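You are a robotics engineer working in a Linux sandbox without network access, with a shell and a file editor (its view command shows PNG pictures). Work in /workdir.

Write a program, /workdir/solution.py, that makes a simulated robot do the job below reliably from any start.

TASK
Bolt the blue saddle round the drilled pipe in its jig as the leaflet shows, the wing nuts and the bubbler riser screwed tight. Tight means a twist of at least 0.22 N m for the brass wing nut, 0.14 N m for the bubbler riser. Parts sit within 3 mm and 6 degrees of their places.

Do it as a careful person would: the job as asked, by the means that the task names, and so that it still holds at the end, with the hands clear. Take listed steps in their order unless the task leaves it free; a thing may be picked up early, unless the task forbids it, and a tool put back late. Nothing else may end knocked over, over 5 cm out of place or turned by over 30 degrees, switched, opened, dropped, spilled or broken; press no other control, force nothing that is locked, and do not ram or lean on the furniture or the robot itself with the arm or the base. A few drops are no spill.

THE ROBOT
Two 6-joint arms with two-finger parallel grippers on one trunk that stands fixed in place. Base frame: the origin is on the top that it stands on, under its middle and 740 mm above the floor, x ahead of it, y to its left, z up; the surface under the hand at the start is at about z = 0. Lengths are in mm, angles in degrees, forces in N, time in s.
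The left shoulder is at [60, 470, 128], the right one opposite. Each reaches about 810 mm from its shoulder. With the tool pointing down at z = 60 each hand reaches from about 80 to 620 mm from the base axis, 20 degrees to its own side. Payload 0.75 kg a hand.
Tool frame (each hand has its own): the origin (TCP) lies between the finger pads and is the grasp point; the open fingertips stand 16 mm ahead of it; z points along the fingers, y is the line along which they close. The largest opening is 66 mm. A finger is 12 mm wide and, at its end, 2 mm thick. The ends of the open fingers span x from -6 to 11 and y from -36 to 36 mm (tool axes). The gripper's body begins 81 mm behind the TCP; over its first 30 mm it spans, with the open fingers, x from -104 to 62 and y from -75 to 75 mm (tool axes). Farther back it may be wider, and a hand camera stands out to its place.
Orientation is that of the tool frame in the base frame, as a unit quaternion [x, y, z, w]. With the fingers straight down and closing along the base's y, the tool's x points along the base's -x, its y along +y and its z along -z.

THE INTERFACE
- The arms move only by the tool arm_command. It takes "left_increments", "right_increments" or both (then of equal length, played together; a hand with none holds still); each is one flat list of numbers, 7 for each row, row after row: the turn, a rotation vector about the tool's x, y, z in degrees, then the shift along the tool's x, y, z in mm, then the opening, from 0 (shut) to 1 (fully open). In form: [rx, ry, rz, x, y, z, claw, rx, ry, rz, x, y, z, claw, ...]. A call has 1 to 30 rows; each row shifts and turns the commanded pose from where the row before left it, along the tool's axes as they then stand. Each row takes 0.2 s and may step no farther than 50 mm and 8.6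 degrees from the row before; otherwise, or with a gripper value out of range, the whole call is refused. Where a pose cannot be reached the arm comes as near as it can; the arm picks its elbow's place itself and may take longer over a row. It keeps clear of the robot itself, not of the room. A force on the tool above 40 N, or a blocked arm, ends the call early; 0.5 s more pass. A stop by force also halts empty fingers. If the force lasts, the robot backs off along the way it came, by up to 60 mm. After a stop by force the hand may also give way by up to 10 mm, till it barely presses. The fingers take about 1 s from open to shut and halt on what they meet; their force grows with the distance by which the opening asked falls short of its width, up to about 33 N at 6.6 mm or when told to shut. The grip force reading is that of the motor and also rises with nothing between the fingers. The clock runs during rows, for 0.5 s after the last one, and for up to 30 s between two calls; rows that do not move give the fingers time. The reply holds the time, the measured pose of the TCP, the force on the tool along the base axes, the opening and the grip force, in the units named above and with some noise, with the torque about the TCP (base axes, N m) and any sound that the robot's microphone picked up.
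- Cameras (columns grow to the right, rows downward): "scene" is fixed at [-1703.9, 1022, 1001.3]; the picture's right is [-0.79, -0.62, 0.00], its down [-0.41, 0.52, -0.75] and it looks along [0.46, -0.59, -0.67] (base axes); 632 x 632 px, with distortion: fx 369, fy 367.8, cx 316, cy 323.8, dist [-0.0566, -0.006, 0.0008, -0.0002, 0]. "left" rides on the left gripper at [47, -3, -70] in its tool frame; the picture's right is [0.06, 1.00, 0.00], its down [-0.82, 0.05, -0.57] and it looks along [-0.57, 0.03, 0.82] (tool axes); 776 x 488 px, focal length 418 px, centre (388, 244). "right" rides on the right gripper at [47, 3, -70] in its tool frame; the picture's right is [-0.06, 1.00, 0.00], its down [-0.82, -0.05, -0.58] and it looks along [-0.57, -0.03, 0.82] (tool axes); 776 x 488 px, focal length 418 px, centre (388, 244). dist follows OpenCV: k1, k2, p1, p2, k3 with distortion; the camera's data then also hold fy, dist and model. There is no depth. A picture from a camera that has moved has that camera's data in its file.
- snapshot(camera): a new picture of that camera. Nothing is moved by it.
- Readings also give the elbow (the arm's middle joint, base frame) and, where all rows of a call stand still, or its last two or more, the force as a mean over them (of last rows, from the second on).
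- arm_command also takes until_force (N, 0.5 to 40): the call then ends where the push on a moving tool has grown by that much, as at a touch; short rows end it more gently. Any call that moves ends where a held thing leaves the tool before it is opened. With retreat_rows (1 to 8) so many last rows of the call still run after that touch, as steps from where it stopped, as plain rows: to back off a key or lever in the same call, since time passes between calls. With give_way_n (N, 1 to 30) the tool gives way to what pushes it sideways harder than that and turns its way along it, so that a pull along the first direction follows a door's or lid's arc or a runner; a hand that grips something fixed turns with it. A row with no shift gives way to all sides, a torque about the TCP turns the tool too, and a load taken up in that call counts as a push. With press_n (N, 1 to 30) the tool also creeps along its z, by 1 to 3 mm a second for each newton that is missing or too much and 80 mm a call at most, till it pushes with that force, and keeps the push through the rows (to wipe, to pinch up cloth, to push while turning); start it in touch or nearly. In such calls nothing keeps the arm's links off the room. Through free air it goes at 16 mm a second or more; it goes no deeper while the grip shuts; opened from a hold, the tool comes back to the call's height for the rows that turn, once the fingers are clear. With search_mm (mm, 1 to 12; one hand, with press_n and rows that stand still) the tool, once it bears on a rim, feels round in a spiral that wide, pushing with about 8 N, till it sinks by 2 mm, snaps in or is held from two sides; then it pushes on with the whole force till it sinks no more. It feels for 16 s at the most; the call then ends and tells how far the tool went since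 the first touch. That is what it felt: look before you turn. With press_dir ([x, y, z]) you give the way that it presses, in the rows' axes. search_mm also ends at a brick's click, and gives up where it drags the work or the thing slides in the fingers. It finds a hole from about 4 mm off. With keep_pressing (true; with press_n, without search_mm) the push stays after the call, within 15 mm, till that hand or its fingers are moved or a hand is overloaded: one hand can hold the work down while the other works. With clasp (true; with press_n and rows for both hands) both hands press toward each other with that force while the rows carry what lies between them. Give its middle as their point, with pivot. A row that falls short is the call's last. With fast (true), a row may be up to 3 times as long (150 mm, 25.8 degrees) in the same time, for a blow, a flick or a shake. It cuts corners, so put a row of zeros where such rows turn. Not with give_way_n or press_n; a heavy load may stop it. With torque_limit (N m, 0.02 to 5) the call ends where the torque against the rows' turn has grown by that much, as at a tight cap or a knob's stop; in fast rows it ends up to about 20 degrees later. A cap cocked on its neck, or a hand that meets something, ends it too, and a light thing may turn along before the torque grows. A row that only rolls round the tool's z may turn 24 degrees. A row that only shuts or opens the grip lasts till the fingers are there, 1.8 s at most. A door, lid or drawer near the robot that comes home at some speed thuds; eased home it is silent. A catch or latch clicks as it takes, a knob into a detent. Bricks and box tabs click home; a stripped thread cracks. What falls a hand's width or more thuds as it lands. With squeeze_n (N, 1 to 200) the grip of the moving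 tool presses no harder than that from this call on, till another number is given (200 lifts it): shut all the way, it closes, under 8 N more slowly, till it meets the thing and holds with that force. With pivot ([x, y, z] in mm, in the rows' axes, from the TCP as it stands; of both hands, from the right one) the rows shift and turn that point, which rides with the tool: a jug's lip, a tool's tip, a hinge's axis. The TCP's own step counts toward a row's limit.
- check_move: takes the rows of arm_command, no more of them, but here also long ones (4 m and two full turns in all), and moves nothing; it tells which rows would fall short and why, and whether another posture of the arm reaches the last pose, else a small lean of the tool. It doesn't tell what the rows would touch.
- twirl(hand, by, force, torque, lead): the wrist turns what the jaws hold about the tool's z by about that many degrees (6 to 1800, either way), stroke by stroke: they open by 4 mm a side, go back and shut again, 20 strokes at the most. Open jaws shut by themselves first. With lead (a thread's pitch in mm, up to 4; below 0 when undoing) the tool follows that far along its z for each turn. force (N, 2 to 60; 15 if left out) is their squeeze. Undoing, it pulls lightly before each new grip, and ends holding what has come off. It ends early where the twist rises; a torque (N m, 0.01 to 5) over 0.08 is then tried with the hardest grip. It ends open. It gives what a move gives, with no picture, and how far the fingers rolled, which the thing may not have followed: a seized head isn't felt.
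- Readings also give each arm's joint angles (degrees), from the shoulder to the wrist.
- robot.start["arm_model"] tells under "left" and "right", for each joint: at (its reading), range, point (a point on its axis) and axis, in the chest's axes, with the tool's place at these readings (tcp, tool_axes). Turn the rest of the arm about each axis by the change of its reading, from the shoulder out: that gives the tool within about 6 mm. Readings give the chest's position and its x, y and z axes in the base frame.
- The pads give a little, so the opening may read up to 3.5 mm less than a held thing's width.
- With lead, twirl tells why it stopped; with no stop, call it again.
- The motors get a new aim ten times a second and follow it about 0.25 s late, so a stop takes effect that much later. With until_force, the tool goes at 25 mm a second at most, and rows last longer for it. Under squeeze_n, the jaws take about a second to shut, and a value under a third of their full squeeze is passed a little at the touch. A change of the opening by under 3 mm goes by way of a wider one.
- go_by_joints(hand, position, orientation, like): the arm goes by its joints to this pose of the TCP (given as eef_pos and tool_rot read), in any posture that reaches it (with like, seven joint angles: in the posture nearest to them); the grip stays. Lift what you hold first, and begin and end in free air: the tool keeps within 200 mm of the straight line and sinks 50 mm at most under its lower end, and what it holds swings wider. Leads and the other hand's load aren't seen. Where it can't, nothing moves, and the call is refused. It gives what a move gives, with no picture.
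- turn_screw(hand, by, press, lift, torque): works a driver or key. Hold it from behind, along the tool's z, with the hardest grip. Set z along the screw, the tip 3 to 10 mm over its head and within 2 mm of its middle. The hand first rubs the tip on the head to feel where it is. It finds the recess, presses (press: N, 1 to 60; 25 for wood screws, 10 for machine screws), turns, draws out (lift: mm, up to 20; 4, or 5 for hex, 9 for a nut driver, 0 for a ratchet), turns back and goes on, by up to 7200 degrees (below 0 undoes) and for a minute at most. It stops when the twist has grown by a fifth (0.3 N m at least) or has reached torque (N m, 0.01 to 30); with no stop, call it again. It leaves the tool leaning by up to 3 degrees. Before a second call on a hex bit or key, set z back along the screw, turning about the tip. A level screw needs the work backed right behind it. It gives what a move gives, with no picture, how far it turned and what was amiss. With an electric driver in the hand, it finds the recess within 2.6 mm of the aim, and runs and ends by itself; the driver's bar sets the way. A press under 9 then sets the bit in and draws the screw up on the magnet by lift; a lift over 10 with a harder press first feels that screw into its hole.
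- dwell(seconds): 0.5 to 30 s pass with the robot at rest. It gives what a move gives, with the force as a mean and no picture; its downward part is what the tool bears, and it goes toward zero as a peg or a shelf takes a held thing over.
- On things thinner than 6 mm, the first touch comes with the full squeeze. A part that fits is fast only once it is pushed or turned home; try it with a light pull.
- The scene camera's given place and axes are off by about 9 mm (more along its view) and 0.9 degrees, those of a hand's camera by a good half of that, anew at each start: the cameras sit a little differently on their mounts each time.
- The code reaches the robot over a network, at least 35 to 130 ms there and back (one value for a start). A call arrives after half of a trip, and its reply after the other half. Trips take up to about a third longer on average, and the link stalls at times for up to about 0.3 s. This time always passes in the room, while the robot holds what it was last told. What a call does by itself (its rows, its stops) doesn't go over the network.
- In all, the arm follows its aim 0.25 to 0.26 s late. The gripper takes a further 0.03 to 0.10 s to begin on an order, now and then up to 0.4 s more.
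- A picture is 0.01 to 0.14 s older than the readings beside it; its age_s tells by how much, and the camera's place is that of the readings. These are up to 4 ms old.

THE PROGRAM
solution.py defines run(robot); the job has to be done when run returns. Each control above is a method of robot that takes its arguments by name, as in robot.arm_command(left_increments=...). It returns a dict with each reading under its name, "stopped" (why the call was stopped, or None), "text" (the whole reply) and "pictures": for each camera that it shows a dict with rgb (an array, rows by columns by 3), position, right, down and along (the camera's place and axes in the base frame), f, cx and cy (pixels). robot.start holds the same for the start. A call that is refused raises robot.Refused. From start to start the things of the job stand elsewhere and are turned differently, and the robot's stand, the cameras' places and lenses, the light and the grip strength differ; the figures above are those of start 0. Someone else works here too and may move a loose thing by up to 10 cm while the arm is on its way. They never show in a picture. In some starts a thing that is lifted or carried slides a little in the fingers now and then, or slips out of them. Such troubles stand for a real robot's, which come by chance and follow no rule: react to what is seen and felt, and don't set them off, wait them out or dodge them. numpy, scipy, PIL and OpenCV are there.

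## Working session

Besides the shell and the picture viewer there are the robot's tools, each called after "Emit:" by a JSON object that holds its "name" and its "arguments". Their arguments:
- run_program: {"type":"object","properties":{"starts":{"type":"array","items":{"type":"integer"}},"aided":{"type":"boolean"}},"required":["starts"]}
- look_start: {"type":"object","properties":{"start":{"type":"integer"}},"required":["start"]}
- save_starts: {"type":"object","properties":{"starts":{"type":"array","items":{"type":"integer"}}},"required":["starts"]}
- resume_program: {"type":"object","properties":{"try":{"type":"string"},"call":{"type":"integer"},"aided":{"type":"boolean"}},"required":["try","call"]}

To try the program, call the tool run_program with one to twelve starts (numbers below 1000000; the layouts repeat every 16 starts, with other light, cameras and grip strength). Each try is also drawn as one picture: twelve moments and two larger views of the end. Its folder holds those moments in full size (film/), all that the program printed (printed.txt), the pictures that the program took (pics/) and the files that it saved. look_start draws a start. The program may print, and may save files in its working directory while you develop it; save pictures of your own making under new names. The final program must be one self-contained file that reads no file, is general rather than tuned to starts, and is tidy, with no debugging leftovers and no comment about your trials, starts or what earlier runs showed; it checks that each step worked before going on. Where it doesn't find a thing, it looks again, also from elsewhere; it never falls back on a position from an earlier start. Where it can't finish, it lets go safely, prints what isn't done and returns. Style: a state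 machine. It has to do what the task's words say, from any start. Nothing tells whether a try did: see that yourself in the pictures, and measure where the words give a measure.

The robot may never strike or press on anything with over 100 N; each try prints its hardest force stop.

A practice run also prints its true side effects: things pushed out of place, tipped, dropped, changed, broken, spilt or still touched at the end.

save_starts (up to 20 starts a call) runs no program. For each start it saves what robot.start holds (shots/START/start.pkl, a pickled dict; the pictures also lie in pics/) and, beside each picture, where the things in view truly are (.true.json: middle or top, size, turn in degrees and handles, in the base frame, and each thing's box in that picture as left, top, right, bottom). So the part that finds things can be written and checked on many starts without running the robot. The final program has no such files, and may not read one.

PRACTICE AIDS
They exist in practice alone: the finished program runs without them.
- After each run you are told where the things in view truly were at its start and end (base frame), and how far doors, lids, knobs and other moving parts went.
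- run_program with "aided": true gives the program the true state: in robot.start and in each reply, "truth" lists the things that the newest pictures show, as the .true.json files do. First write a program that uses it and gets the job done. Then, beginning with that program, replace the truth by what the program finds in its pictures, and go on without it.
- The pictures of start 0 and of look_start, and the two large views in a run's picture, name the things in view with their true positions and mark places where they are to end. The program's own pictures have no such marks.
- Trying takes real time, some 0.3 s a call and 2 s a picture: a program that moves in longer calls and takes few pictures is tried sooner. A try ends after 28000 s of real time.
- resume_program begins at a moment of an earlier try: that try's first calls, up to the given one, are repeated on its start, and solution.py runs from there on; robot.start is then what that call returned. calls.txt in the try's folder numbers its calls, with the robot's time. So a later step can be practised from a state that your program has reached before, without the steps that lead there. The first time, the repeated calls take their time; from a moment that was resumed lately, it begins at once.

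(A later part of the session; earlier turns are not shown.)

```bash
cd /workdir; ls; wc -l src/*; ls runs | tail -30
```

```text
dev
keep
pics
runs
shots
solution.py
src
start0
v
   121 src/a_geom.py
   104 src/b_mesh.py
   204 src/c_view.py
    26 src/d_kin.py
   221 src/e_arm.py
    82 src/f_models.py
   109 src/g_calib.py
   201 src/h_kinds.py
   224 src/i_find.py
   126 src/j_room.py
   416 src/k_hand.py
   275 src/z_job.py
  2109 total
011_start13
011_start9
012_start13
013_start13
014_start9
015_start9
016_start3
016_start4
016_start6
016_start7
017_start3
018_start3
019_start3
020_start1
020_start3
021_start3
022_start8
023_start21
024_start25
024_start37
025_start26
025_start28
025_start30
025_start31
026_start16
026_start18
026_start20
026_start41
026_start42
026_start53
```

```bash
cd /workdir; cat src/a_geom.py src/b_mesh.py src/c_view.py
```

```text
import heapq
from functools import cache, cached_property

import cv2
import numpy as np
from scipy.spatial import ConvexHull
from scipy.spatial.transform import Rotation


# ---------------------------------------------------------------- geometry (mm, degrees)

def turn(vector):
    return cv2.Rodrigues(np.radians(np.asarray(vector, float)))[0]


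def turn_of(matrix):
    return Rotation.from_matrix(matrix[:3, :3]).as_rotvec(degrees=True)


def pose(x=0.0, y=0.0, z=0.0, rx=0.0, ry=0.0, rz=0.0):
    """A shift with a turn given as a rotation vector."""
    out = np.eye(4)
    out[:3, :3] = turn([rx, ry, rz])
    out[:3, 3] = x, y, z
    return out


def frame(position, axes):
    out = np.eye(4)
    out[:3, :3] = axes[:3, :3]
    out[:3, 3] = position
    return out


def inv(t):
    return frame(-t[:3, :3].T @ t[:3, 3], t[:3, :3].T)


def apply(t, points):
    return np.asarray(points, float) @ t[:3, :3].T + t[:3, 3]


def six(t):
    return np.r_[t[:3, 3], turn_of(t)]


def nudged(t, step):
    """t shifted and turned about its own origin, along the axes of its parent."""
    return frame(t[:3, 3] + step[:3], turn(step[3:6]) @ t[:3, :3])


def gap(a, b):
    """The step with which nudged() takes b to a."""
    return np.r_[a[:3, 3] - b[:3, 3], turn_of(a[:3, :3] @ b[:3, :3].T)]


def yaw_of(t):
    return np.degrees(np.arctan2(t[1, 0] - t[0, 1], t[0, 0] + t[1, 1]))


def lean_of(t):
    return np.degrees(np.arccos(np.clip(t[2, 2], -1, 1)))


def wrap(angle, period=360.0):
    return (angle + period / 2) % period - period / 2


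def norm(v):
    return np.linalg.norm(v, axis=-1)


def unit(v):
    return v / np.maximum(norm(v), 1e-9)[..., None]


def swing_to(a, b):
    """The least turn, as a rotation vector, that takes direction a to direction b."""
    axis = np.cross(a, b)
    return np.degrees(np.arctan2(norm(axis), np.dot(a, b))) * (unit(axis) if norm(axis) > 1e-9 else np.array([1.0, 0, 0]))


def grid(*axes):
    return np.stack(np.meshgrid(*axes, indexing="ij"), -1).reshape(-1, len(axes))


def about(span, step):
    """Evenly spaced numbers from -span to span."""
    return step * np.arange(-int(span / step), int(span / step) + 1)


def precision(*sigmas):
    return np.diag(1 / np.concatenate([np.atleast_1d(s) for s in sigmas]).astype(float) ** 2)


def slopes(function, x, step=1e-3):
    """A function's value and its Jacobian."""
    value = function(x)
    return value, np.stack([(function(x + d) - value) / step for d in step * np.eye(len(x))], -1)


def angle_between(a, b):
    return np.degrees(np.arccos(np.clip((unit(a) * unit(b)).sum(-1), -1, 1)))


def steps_to(start, end, step):
    """Evenly spaced numbers after start, up to end."""
    return np.linspace(start, end, 2 + int(abs(end - start) / step))[1:]


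def cheapest(options, *costs):
    """The option with the least sum of costs, and that sum. Later costs are worked out only where they can matter."""
    heap = [(0.0, i, 0) for i in range(len(options))]
    while heap:
        total, i, stage = heapq.heappop(heap)
        if stage == len(costs):
            return options[i], total
        total += costs[stage](options[i])
        if np.isfinite(total):
            heapq.heappush(heap, (total, i, stage + 1))
    return None, np.inf
# ---------------------------------------------------------------- shapes

class Solid:
    """A skin over rings of points. The rings run anticlockwise about the way in which they advance."""

    def __init__(self, rings, trust=1.0, lines=None):
        rings = np.asarray(rings, float)
        self.rings = np.concatenate([0 * rings[:1] + rings[0].mean(0), rings, 0 * rings[:1] + rings[-1].mean(0)])
        self.trust = trust
        self.lines = lines or {}

    def moved(self, t):
        return Solid(apply(t, self.rings[1:-1]), self.trust, self.lines)

    @cached_property
    def bounds(self):
        return np.float32([self.rings.min((0, 1)), self.rings.max((0, 1))])[..., None]

    @cached_property
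    def planes(self):
        """Outward normals and offsets of its hull."""
        return np.unique(ConvexHull(self.rings.reshape(-1, 3)).equations.round(3), axis=0)


def circle(radius, z, n=36):
    a = np.arange(n) * 2 * np.pi / n
    return np.c_[radius * np.cos(a), radius * np.sin(a), np.full(n, float(z))]


def hexagon(flats, z, n=36):
    """Corners on the x axis."""
    a = np.arange(n) * 360 / n
    return circle(flats / 2 / np.cos(np.radians(wrap(a + 30, 60))), z, n)


def lathe(profile, n=36, **how):
    return Solid([circle(r, z, n) for r, z in profile], **how)


def block(x0, x1, y0, y1, z0, z1, **how):
    (x0, x1), (y0, y1) = sorted((x0, x1)), sorted((y0, y1))
    return Solid([[(x0, y0, z), (x1, y0, z), (x1, y1, z), (x0, y1, z)] for z in (z0, z1)], **how)


class Mesh:
    """Triangles that hide things, and edges that may show in a picture."""

    def __init__(self, solids):
        points, quads, ends, sides, trust, drawn = [], [], [], [], [], []
        first_point = first_quad = 0
        for solid in solids:
            m, n = solid.rings.shape[:2]
            at = first_point + np.arange(m * n).reshape(m, n)
            on = np.roll(at, -1, 1)
            quad = first_quad + np.arange((m - 1) * n).reshape(m - 1, n)
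            points.append(solid.rings.reshape(-1, 3))
            quads.append(np.stack([at[:-1], on[:-1], on[1:], at[1:]], -1).reshape(-1, 4))
            ends += [np.stack([at[1:-1], on[1:-1]], -1), np.stack([at[1:-2], at[2:-1]], -1)]
            sides += [np.stack([quad[:-1], quad[1:]], -1), np.stack([quad, np.roll(quad, 1, 1)], -1)[1:-1]]
            trust += [np.repeat([solid.lines.get(i, solid.trust) for i in range(m - 2)], n),
                      np.full((m - 3) * n, solid.trust)]
            drawn += [np.repeat([i in solid.lines for i in range(m - 2)], n), np.zeros((m - 3) * n, bool)]
            first_point += m * n
            first_quad += (m - 1) * n
        self.points, self.quads = np.concatenate(points), np.concatenate(quads)
        corner = self.points[self.quads]
        self.normals = unit(np.cross(corner[:, 2] - corner[:, 0], corner[:, 3] - corner[:, 1]))
        self.middles = corner.mean(1)
        ends, sides = (np.concatenate([a.reshape(-1, 2) for a in group]) for group in (ends, sides))
        trust, drawn = np.concatenate(trust), np.concatenate(drawn)
        fold = (self.normals[sides[:, 0]] * self.normals[sides[:, 1]]).sum(1)
        keep = (trust > 0) & (drawn | (fold < 0.9999))
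        self.ends, self.sides, self.trust = ends[keep], sides[keep], trust[keep]
        self.crease = (drawn | (fold < 0.87))[keep]

    def facing(self, eye):
        return ((eye - self.middles) * self.normals).sum(1) > 0

    @cached_property
    def cloud(self):
        """Points spread evenly over the surface."""
        spacing = np.clip(np.ptp(self.points, axis=0).max() / 50, 2, 12)
        points = []
        for a, b, c, d in self.points[self.quads]:
            u, v = grid(*(np.linspace(0, 1, 2 + int(max(norm(e), norm(f)) / spacing))
                          for e, f in ((b - a, c - d), (d - a, c - b)))).T[..., None]
            points.append((a + (b - a) * u) * (1 - v) + (d + (c - d) * u) * v)
        points = np.concatenate(points)
        return points[np.unique(np.rint(points / spacing), axis=0, return_index=True)[1]]

    @cached_property
    def box(self):
        return block(*np.c_[self.points.min(0), self.points.max(0)].ravel())


def strap(half_width, sections, **how):
    """A band as wide as x runs; each section gives y and z of its upper face, then of its lower face."""
    return Solid([[(-half_width, y0, z0), (half_width, y0, z0), (half_width, y1, z1), (-half_width, y1, z1)]
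                  for y0, z0, y1, z1 in sections], **how)


def spot(radius, n=24, trust=1.0):
    """A round mark on a face, such as the mouth of a hole."""
    return lathe([(radius, 0), (radius, 0.02)], n, trust=0, lines={1: trust})
# ---------------------------------------------------------------- pictures and edge fitting

OPPONENT = np.array([[0.35, 0.45, 0.20], [1.10, -1.10, 0.0], [-0.45, -0.45, 0.90]], np.float32)


class Picture:
    """One picture of a hand camera; 'blind' marks the pixels that the fingers cover."""

    def __init__(self, data):
        self.rgb = np.ascontiguousarray(data["rgb"][..., :3])
        self.height, self.width = self.rgb.shape[:2]
        self.f = float(data["f"])
        self.centre = np.array([data["cx"], data["cy"]], float) - 0.5
        self.colour = self.smooth @ OPPONENT.T
        self.set_blind(np.zeros((self.height, self.width), bool))

    @property
    def smooth(self):
        return cv2.GaussianBlur(self.rgb.astype(np.float32), (0, 0), 0.7)

    def set_blind(self, mask):
        self.blind, self._bins = mask, {}

    def project(self, points):
        return points[..., :2] / np.maximum(points[..., 2:], 1.0) * self.f + self.centre

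    def ray(self, pixel):
        pixel = np.asarray(pixel, float)
        return np.concatenate([(pixel - self.centre) / self.f, np.ones(pixel.shape[:-1] + (1,))], -1)

    def look_up(self, image, pixels):
        u = np.clip(np.rint(pixels[..., 0]), 0, self.width - 1).astype(int)
        v = np.clip(np.rint(pixels[..., 1]), 0, self.height - 1).astype(int)
        return image[v, u]

    def shows(self, pixels, margin=3):
        inside = ((pixels >= margin) & (pixels < [self.width - margin, self.height - margin])).all(-1)
        return inside & ~self.look_up(self.blind, pixels)

    def silhouette(self, bodies, margin=0):
        """The pixels that bodies cover, given as (mesh, pose in the camera frame)."""
        mask = np.zeros((self.height, self.width), np.uint8)
        for mesh, t in bodies:
            quads = apply(t, mesh.points)[mesh.quads[mesh.facing(inv(t)[:3, 3])]]
            for quad in self.project(quads[(quads[..., 2] > 5).all(1)]):
                cv2.fillConvexPoly(mask, np.rint(quad).astype(np.int32), 1)
        return cv2.dilate(mask, cv2.getStructuringElement(cv2.MORPH_ELLIPSE, (2 * margin + 1,) * 2)) > 0

    @cached_property
    def chroma(self):
        """Red and blue against green, on a log scale."""
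        tone = np.log(self.smooth + 20)
        return (tone[..., ::2] - tone[..., 1:2]).astype(np.float16)

    def likeness(self, hues, pixels):
        """How much the pixels look like one of the hues, from 0 to 1."""
        chroma = self.look_up(self.chroma, pixels).astype(float)
        return np.max([np.exp(-0.5 * (norm(chroma - hue[:2]) / hue[2]) ** 2) for hue in hues], 0)

    def edge_bins(self, spread):
        """For eight directions, how clearly an edge runs across that direction, in percent."""
        if spread not in self._bins:
            tone = np.log(self.smooth + 30) @ (OPPONENT * np.float32([[0.6], [1.0], [1.0]])).T
            tone = cv2.GaussianBlur(tone, (0, 0), 0.45 * spread)
            dx, dy = cv2.Sobel(tone, -1, 1, 0) / 8, cv2.Sobel(tone, -1, 0, 1) / 8
            xx, xy, yy = (dx * dx).sum(2), (dx * dy).sum(2), (dy * dy).sum(2)
            power = xx + yy + (0.05 / (0.8 + 0.45 * spread)) ** 2
            bins = [((xx - yy) * np.cos(a) + 2 * xy * np.sin(a)) / power for a in np.arange(8) * np.pi / 4]
            bins = np.rint(100 * np.maximum(np.stack(bins, -1), -0.3)).astype(np.int8)
            bins[self.blind] = 0
            bins[[0, -1]] = bins[:, [0, -1]] = 0
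            self._bins[spread] = bins
        return self._bins[spread]

    def edges_near(self, pixels, normals, reach):
        """For each point, the offset along its normal of the likeliest edge, and that edge's clarity."""
        steps = np.arange(-2 * reach - 1.5, 2 * reach + 1.6, 0.5)
        line = pixels[:, None] + steps[None, :, None] * normals[:, None]
        along = normals[:, None, ::-1] * [1, -1]
        profile = sum(cv2.remap(self.colour, (line + k * along).astype(np.float32), None, cv2.INTER_LINEAR,
                                borderMode=cv2.BORDER_REPLICATE) for k in (-1, 0, 1)) / 3
        slope = norm(profile[:, 2:] - profile[:, :-2])
        before, here, after = slope[:, :-2], slope[:, 1:-1], slope[:, 2:]
        peak = (here >= before) & (here > after) & self.shows(line[:, 2:-2], 2)
        offset = steps[2:-2] + 0.25 * np.clip((before - after) / np.minimum(before - 2 * here + after, -1e-6), -1, 1)
        merit = peak * here / (here + 15) * np.exp(-0.5 * (offset / reach) ** 2)
        best = np.arange(len(pixels)), merit.argmax(1)
        return offset[best], (merit[best] > 0) * here[best] ** 2 / (here[best] ** 2 + 36)


def hidden(points, bodies):
    """Which points (camera frame) lie behind the bodies, given as (mesh, pose in the camera frame)."""
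    covered = np.zeros(len(points), bool)
    if not len(points):
        return covered
    rays = np.c_[points[:, :2] / points[:, 2:], np.ones(len(points))].astype(np.float32)
    for mesh, t in bodies:
        quads = apply(t, mesh.points)[mesh.quads[mesh.facing(inv(t)[:3, 3])]]
        quads = quads[(quads[..., 2] > 5).all(1)]
        flat = quads[..., :2] / quads[..., 2:]
        quads = quads[((flat.max(1) > rays[:, :2].min(0)) & (flat.min(1) < rays[:, :2].max(0))).all(1)]
        faces = np.concatenate([quads[:, [0, 1, 2]], quads[:, [0, 2, 3]]])
        faces = faces[np.abs(np.linalg.det(faces)) > 1e-3]
        if len(faces):
            shares = (rays @ np.linalg.inv(faces).astype(np.float32).transpose(1, 2, 0).reshape(3, -1))
            a, b, c = np.split(shares, 3, axis=1)
            nearer = (a + b + c) * (points[:, 2:] - 0.7).astype(np.float32) > 1
            covered |= ((np.minimum(np.minimum(a, b), c) >= 0) & nearer).any(1)
    return covered


class Outline:
    """Points on those edges of a mesh that a picture should show."""

    def __init__(self, picture, mesh, t, others=(), spacing=4.0, whole=False):
        front = mesh.facing(inv(t)[:3, 3])[mesh.sides]
        rim = front[:, 0] != front[:, 1]
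        edges = np.flatnonzero(rim | (mesh.crease & front[:, 0]))
        ends = apply(t, mesh.points[mesh.ends[edges]])
        length = norm(picture.project(ends[:, 1]) - picture.project(ends[:, 0])) * (ends[..., 2] > 15).all(1)
        run = np.r_[0, np.cumsum(np.minimum(length, 1500))]
        marks = np.arange(spacing / 2, run[-1], spacing)
        at = np.searchsorted(run, marks) - 1
        share = ((marks - run[at]) / np.diff(run)[at])[:, None]
        seen = ends[at, 0] * (1 - share) + ends[at, 1] * share
        keep = picture.shows(picture.project(seen)) | whole
        keep[keep] = ~hidden(seen[keep], [(mesh, t), *others])
        self.edges, self.share = edges[at[keep]], share[keep]
        a, b = mesh.points[mesh.ends[self.edges]].transpose(1, 0, 2)
        self.points, self.ways = a + (b - a) * self.share, unit(b - a)
        self.weights = mesh.trust[self.edges] * np.where(rim[self.edges], 1.0, 0.7)
        self.picture = picture

    def place(self, t):
        """Pixels and normals with the mesh at pose t."""
        points = apply(t, self.points)
        pixels = self.picture.project(points)
        way = unit(self.picture.project(points + 0.1 * self.ways @ t[:3, :3].T) - pixels)
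        return pixels, way[:, ::-1] * [1, -1]

    def sweep(self, t, shifts, spread):
        """Mean edge clarity under the outline at pose t, for each of many shifts along the camera's axes."""
        picture, normals = self.picture, self.place(t)[1]
        which = np.rint(np.arctan2(normals[:, 1], normals[:, 0]) * 8 / np.pi).astype(np.int32) % 8
        points, shifts = apply(t, self.points).astype(np.float32), np.asarray(shifts, np.float32)
        bins, weights = picture.edge_bins(spread).ravel(), np.float32(self.weights / max(100 * self.weights.sum(), 1e-9))
        out = []
        for first in range(0, len(shifts), 400):
            x, y, z = (shifts[first:first + 400, k, None] + points[:, k] for k in range(3))
            scale = picture.f / np.maximum(z, 1)
            u = np.clip(x * scale + float(picture.centre[0] + 0.5), 0, picture.width - 1).astype(np.int32)
            v = np.clip(y * scale + float(picture.centre[1] + 0.5), 0, picture.height - 1).astype(np.int32)
            out.append(bins.take((v * picture.width + u) * 8 + which) @ weights)
        return np.concatenate(out)

    def search(self, poses, shifts, spread):
        """The best of some poses under many shifts, and its score."""
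        merit = np.array([self.sweep(t, shifts, spread) for t in poses])
        i, k = np.unravel_index(merit.argmax(), merit.shape)
        return pose(*shifts[k]) @ poses[i], merit[i, k]


class Fit:
    """Gauss-Newton fit of parameters x to the edges in pictures.

    layout(x) lists (picture, mesh, pose in the camera frame, fitted); a mesh that is not fitted only hides.
    """

    def __init__(self, layout, x, mean, information, reaches=(4, 2.5, 1.5, 1.0, 1.0), spacing=4.0):
        x = np.array(x, float)
        for reach in reaches:
            items = layout(x)
            found = []
            for i, (picture, mesh, t, fitted) in enumerate(items):
                if fitted:
                    others = [(m, u) for k, (p, m, u, _) in enumerate(items) if p is picture and k != i]
                    outline = Outline(picture, mesh, t, others, spacing)
                    if len(outline.points):
                        pixels, normals = outline.place(t)
                        offset, clarity = picture.edges_near(pixels, normals, reach)
                        found.append((i, outline, normals, (pixels * normals).sum(1) + offset, clarity))
            self.x, self.information, self.support, self.seen = x, 0 * information, {}, {}
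            if not found:
                return

            def misses(y):
                at = layout(y)
                return np.concatenate([(o.picture.project(apply(at[i][2], o.points)) * n).sum(1) - aim
                                       for i, o, n, aim, _ in found])

            miss, jacobian = slopes(misses, x)
            weight = np.concatenate([o.weights * clarity for _, o, _, _, clarity in found]) * spacing / 4
            step = np.zeros(len(x))
            for _ in range(4):
                robust = weight / (1 + ((miss + jacobian @ step) / (0.55 * reach)) ** 2)
                own = jacobian.T @ (jacobian * robust[:, None])
                step = np.linalg.solve(own + information, information @ (mean - x) - jacobian.T @ (robust * miss))
            x = x + step
            close = np.abs(miss + jacobian @ step) < 1.0
            for i, outline, _, _, clarity in found:
                hit, close = close[:len(clarity)], close[len(clarity):]
                self.seen[i] = outline.weights.sum() * spacing
                self.support[i] = (outline.weights * clarity * hit).sum() / outline.weights.sum()
            self.x, self.information = x, own
```

```bash
cd /workdir; cat src/d_kin.py src/e_arm.py
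```

```text
# ---------------------------------------------------------------- the right arm's kinematics

SHOULDER = np.array([60.0, -470.0, 128.0])
UPPER_ARM, FOREARM, HAND = np.array([60.0, 0.0, 300.0]), 300.0, 200.0
JOINT_LOW = np.array([-175.0, -104.0, 2.0, -175.0, -105.0, -175.0])
JOINT_HIGH = np.array([175.0, 70.0, 178.0, 175.0, 126.0, 175.0])
CAMERA_MOUNT = pose(47.3, 2.8, -69.95, -26.88, -28.45, 90.24)


def forward(q):
    return (pose(*SHOULDER, rz=q[0]) @ pose(ry=q[1]) @ pose(*UPPER_ARM, ry=q[2]) @ pose(z=FOREARM, rz=q[3])
            @ pose(ry=q[4]) @ pose(z=HAND, rz=q[5]))


def joints_for(tool):
    """Elbow-up joint angles for a tool pose; beyond its reach, those of the stretched arm."""
    wrist = tool[:3, 3] - HAND * tool[:3, 2] - SHOULDER
    upper, span = norm(UPPER_ARM), norm(wrist)
    swing = np.degrees(np.arctan2(wrist[1], wrist[0]))
    dip = np.degrees(np.arctan2(norm(wrist[:2]), wrist[2]))
    at_shoulder, at_wrist = (np.degrees(np.arccos(np.clip((a * a + span * span - b * b) / (2 * a * span), -1, 1)))
                             for a, b in ((upper, FOREARM), (FOREARM, upper)))
    lift = dip - at_shoulder - np.degrees(np.arctan2(UPPER_ARM[0], UPPER_ARM[2]))
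    rest = (turn([0, 0, swing]) @ turn([0, dip + at_wrist, 0])).T @ tool[:3, :3]
    return np.r_[swing, lift, dip + at_wrist - lift, np.degrees(
        [np.arctan2(rest[1, 2], rest[0, 2]), np.arccos(np.clip(rest[2, 2], -1, 1)), np.arctan2(rest[2, 1], -rest[2, 0])])]
# ---------------------------------------------------------------- the arm

FULL_OPENING, FINGERTIP, PAD_X = 66.0, 16.0, 2.5
DOWN = np.diag([-1.0, 1.0, -1.0, 1.0])


class Trouble(Exception):
    """A step did not work out."""


def finger_solids(opening):
    """Both fingers in the tool frame: the tapered blades first, then their knuckles."""
    blades, knuckles = [], []
    for side in (-1, 1):
        rings = []
        for z, back, front, inner, outer in ((-42.0, -22.6, 20.1, 5.9, 27.4), (15.95, -1.2, 8.9, -0.1, 1.3)):
            y0, y1 = sorted(side * (opening / 2 + y) for y in (inner, outer))
            rings.append([(back, y0, z), (front, y0, z), (front, y1, z), (back, y1, z)])
        blades.append(Solid(rings, lines={0: 0.0}))
        knuckles.append(block(-25, 25.5, side * (opening / 2 + 6), side * (opening / 2 + 45), -55, -42, trust=0))
    return blades + knuckles


@cache
def hand_solids(opening):
    """The fingers, their slides, the camera, the gripper's body and the wrist."""
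    return finger_solids(opening) + [
        block(-25, 25.5, -opening / 2 - 45, opening / 2 + 45, -81, -55), block(35, 80, -24, 24, -110, -56),
        block(-35, 62, -75, 75, -130, -81), block(-104, 62, -32, 32, -160, -81), block(-45, 45, -45, 45, -250, -160)]


class Arm:
    """The right arm. Poses given to it and taken from it are true ones: the calibration is applied here.

    The joints stick, so each is commanded past its goal by a lead that depends on the way it moves.
    """

    def __init__(self, robot):
        self.robot = robot
        self.offsets, self.mount, self.base = np.zeros(6), CAMERA_MOUNT, np.eye(4)
        camera = self.camera_as_read(robot.start["pictures"]["right"])
        self.bias = (camera @ inv(CAMERA_MOUNT))[:3, 3] - robot.start["right_eef_pos"]
        self.take(robot.start)
        self.command, self.claw = self.read, self.opening
        self.learned = np.zeros((2, 6))

    @staticmethod
    def camera_as_read(data):
        u, _, v = np.linalg.svd(np.array([data["right"], data["down"], data["along"]], float).T)
        return frame(data["position"], u @ v)

    def take(self, reply):
        self.reply = reply
        self.read = frame(self.bias + reply["right_eef_pos"], Rotation.from_quat(reply["right_tool_rot"]).as_matrix())
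        self.opening = reply["right_opening"]

    @property
    def q(self):
        return joints_for(self.read) + self.offsets

    @property
    def tool(self):
        return self.base @ forward(self.q)

    def joints(self, tool):
        return joints_for(inv(self.base) @ tool)

    def look(self):
        data = self.robot.snapshot(camera="right")["pictures"]["right"]
        self.read = self.camera_as_read(data) @ inv(CAMERA_MOUNT)
        return self.develop(data, self.opening)

    def develop(self, data, opening):
        picture = Picture(data)
        picture.q_read = joints_for(self.camera_as_read(data) @ inv(CAMERA_MOUNT))
        picture.opening = opening
        self.register(picture)
        return picture

    def register(self, picture, margin=4):
        """Give the picture its true pose and mark what the fingers cover."""
        picture.tool = self.base @ forward(picture.q_read + self.offsets)
        picture.camera = picture.tool @ self.mount
        picture.view = inv(picture.camera)
        mask = np.zeros(picture.blind.shape, np.uint8)
        for solid in finger_solids(picture.opening):
            corners = picture.project(apply(inv(self.mount), solid.rings.reshape(-1, 3)))
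            cv2.fillConvexPoly(mask, cv2.convexHull(np.rint(corners).astype(np.int32)), 1)
        picture.set_blind(cv2.dilate(mask, cv2.getStructuringElement(cv2.MORPH_ELLIPSE, (2 * margin + 1,) * 2)) > 0)

    def lead(self, q, way):
        reach = (306 * np.sin(np.radians(q[1] + 11.3)) + FOREARM * np.sin(np.radians(q[1] + q[2]))) / 100
        rising = np.array([0.2, 0.0, 0.2, 0.05, 0.05, 0.2]) + self.learned[1]
        falling = np.array([-0.2, min(-0.4, 0.6 - 0.45 * reach), -0.65, -0.05, -0.05, -0.2]) + self.learned[0]
        return np.where(way > 0, rising, falling)

    def path(self, start, goal, step, swing):
        """Evenly spaced poses up to goal; the roll goes the way that stays within the wrist's range."""
        tip = swing_to(start[:3, 2], goal[:3, 2])
        roll = yaw_of((turn(tip) @ start[:3, :3]).T @ goal[:3, :3])
        wrist = joints_for(goal)[5] - joints_for(start)[5]
        roll = wrist + wrap(roll - wrist)
        shift = goal[:3, 3] - start[:3, 3]
        count = max(1, int(np.ceil(max(norm(shift) / step, np.hypot(norm(tip), roll) / swing))))
        return [frame(start[:3, 3] + k * shift, turn(k * tip) @ start[:3, :3] @ turn([0, 0, k * roll]))
                for k in np.arange(1, count + 1) / count]

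    def arc(self, start, goal, step, swing):
        """Poses up to goal with all joints turning evenly."""
        a, b = self.joints(start), self.joints(goal)
        count = 1 + int(max(1.2 * norm(goal[:3, 3] - start[:3, 3]) / step, norm((b - a) * [1, 1, 1, 1, 1, 0.4]) / swing))
        return [self.base @ forward(a + k * (b - a)) for k in np.arange(1, count + 1) / count]

    def strain(self, tool):
        """How awkward a pose is for the arm; infinite if it cannot be held."""
        q = self.joints(tool)
        span = norm(tool[:3, 3] - HAND * tool[:3, 2] - SHOULDER)
        if span > 600 or q[4] < 12 or (q < JOINT_LOW + 4).any() or (q > JOINT_HIGH - 4).any():
            return np.inf
        return (max(span - 550, 0) / 25) ** 2 + (q[5] / 170) ** 4

    def send(self, commands, claw=None, hold=0, **options):
        """Play commanded poses, given as they would be read."""
        self.claw = self.claw if claw is None else claw
        grip = float(np.clip(self.claw / FULL_OPENING, 0, 1))
        longer = 3 if options.get("fast") else 1
        rows = []
        for command in commands:
            step = six(inv(self.command) @ command)
            pieces = int(max(norm(step[:3]) / 49.0, norm(step[3:]) / 8.4) / longer) + 1
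            for k in range(pieces, 0, -1):
                step = six(inv(self.command) @ command) / k
                step = np.r_[step[:3].round(1), step[3:].round(2)]
                rows.append([*step[3:], *step[:3], grip])
                self.command = self.command @ pose(*step)
        rows += [[0.0] * 6 + [grip]] * hold
        for first in range(0, len(rows), 30):
            self.take(self.robot.arm_command(
                right_increments=[float(v) for row in rows[first:first + 30] for v in row], **options))
            if self.reply["stopped"] or "out of reach" in self.reply["text"]:
                self.command = self.read
                return False
        return True

    def follow(self, poses, claw=None, hold=0, learn=True, slack=0.12, **options):
        """Go through true poses, leading each joint by its friction."""
        at, aim = self.q, joints_for(self.command) + self.offsets
        way, turned_at, commands = np.zeros(6), at, []
        for target in poses:
            q = self.joints(target)
            moving = np.abs(q - at) > slack
            turned_at = np.where(moving & (np.sign(q - at) != way), at, turned_at)
            way, at = np.where(moving, np.sign(q - at), way), np.where(moving, q, at)
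            aim = np.where(moving, q + self.lead(q, way), aim)
            commands.append(forward(np.clip(aim - self.offsets, JOINT_LOW + 0.5, JOINT_HIGH - 0.5)))
        done = self.send(commands, claw, hold, **options)
        if done and learn:
            for j in np.flatnonzero(np.abs(at - turned_at) > 0.6):
                miss = np.clip(at[j] - self.q[j], -0.6, 0.6)
                self.learned[:, j] += miss * np.where([way[j] < 0, way[j] > 0], 0.5, 0.15)
            self.learned = np.clip(self.learned, -1.2, 1.2)
        return done

    def move(self, *goals, step=40.0, swing=7.5, **how):
        poses, start = [], self.tool
        for goal in goals:
            poses += self.path(start, goal, step, swing)
            start = goal
        return self.follow(poses, **how)

    def levers(self, point):
        """Where a point of the tool is, and how it goes for each degree of the three big joints."""
        q = self.q
        return slopes(lambda big: apply(self.base @ forward(np.r_[big, q[3:]]), point), q[:3])

    def idle(self):
        """The command under which none of the three big joints is about to slip."""
        q = self.q
        return np.r_[(q + (self.lead(q, 1) + self.lead(q, -1)) / 2)[:3], (joints_for(self.command) + self.offsets)[3:]]

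    def creep(self, change, rows=2, **options):
        """Turn some joints by a little, while the others stay stuck where they are."""
        q, way = self.q, np.sign(change)
        aim = joints_for(self.command) + self.offsets
        edge = q + self.lead(q, way) - 0.08 * way
        aim = np.where(way, way * np.maximum(way * aim, way * edge) + change, self.idle())
        step = gap(forward(aim - self.offsets), self.command)
        return self.send([nudged(self.command, step * np.sqrt(k / rows)) for k in range(1, rows + 1)], **options)

    def line_up(self, point, target, above, within, height=0.8, tries=16):
        """Creep until a point of the tool stands above a target, such that the shoulder alone can take it there."""
        for _ in range(tries):
            at, levers = self.levers(point)
            shear = np.eye(3)
            shear[:2, 2] = -levers[:2, 1] / levers[2, 1]
            miss, levers = shear @ (target - at) + [0, 0, above], shear @ levers
            if norm(miss[:2]) < within and abs(miss[2]) < height:
                return True
            change = np.zeros(6)
            change[[0, 2]] = np.linalg.solve(levers[:2, ::2], miss[:2])
            change[[0, 2]] *= np.abs(change[[0, 2]]) * norm(levers[:2, ::2].T) > 0.65 * within
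            rise = miss[2] - levers[2] @ change[:3]
            change[1] = rise / levers[2, 1] * (abs(rise) > 0.7 * height)
            if not self.creep(np.sign(change) * np.clip(0.8 * np.abs(change), 0.05, 1.0)):
                break
        return False

    def sink(self, depth, point, **options):
        """Lower a point of the tool by turning the shoulder alone."""
        return self.creep(np.eye(6)[1] * (0.08 - depth / self.levers(point)[1][2, 1]), 2 + int(abs(depth) / 2), **options)

    def resync(self, command=None):
        """Give the command outright, since the robot may have changed it. For free air only."""
        self.command = forward(self.idle() - self.offsets) if command is None else command
        try:
            self.take(self.robot.go_by_joints(
                hand="right", position=(self.command[:3, 3] - self.bias).tolist(), like=self.reply["right_joint angles"],
                orientation=Rotation.from_matrix(self.command[:3, :3]).as_quat().tolist()))
        except self.robot.Refused:
            print('  refused resync')  #dbg
            self.command = self.read if command is None else command
```

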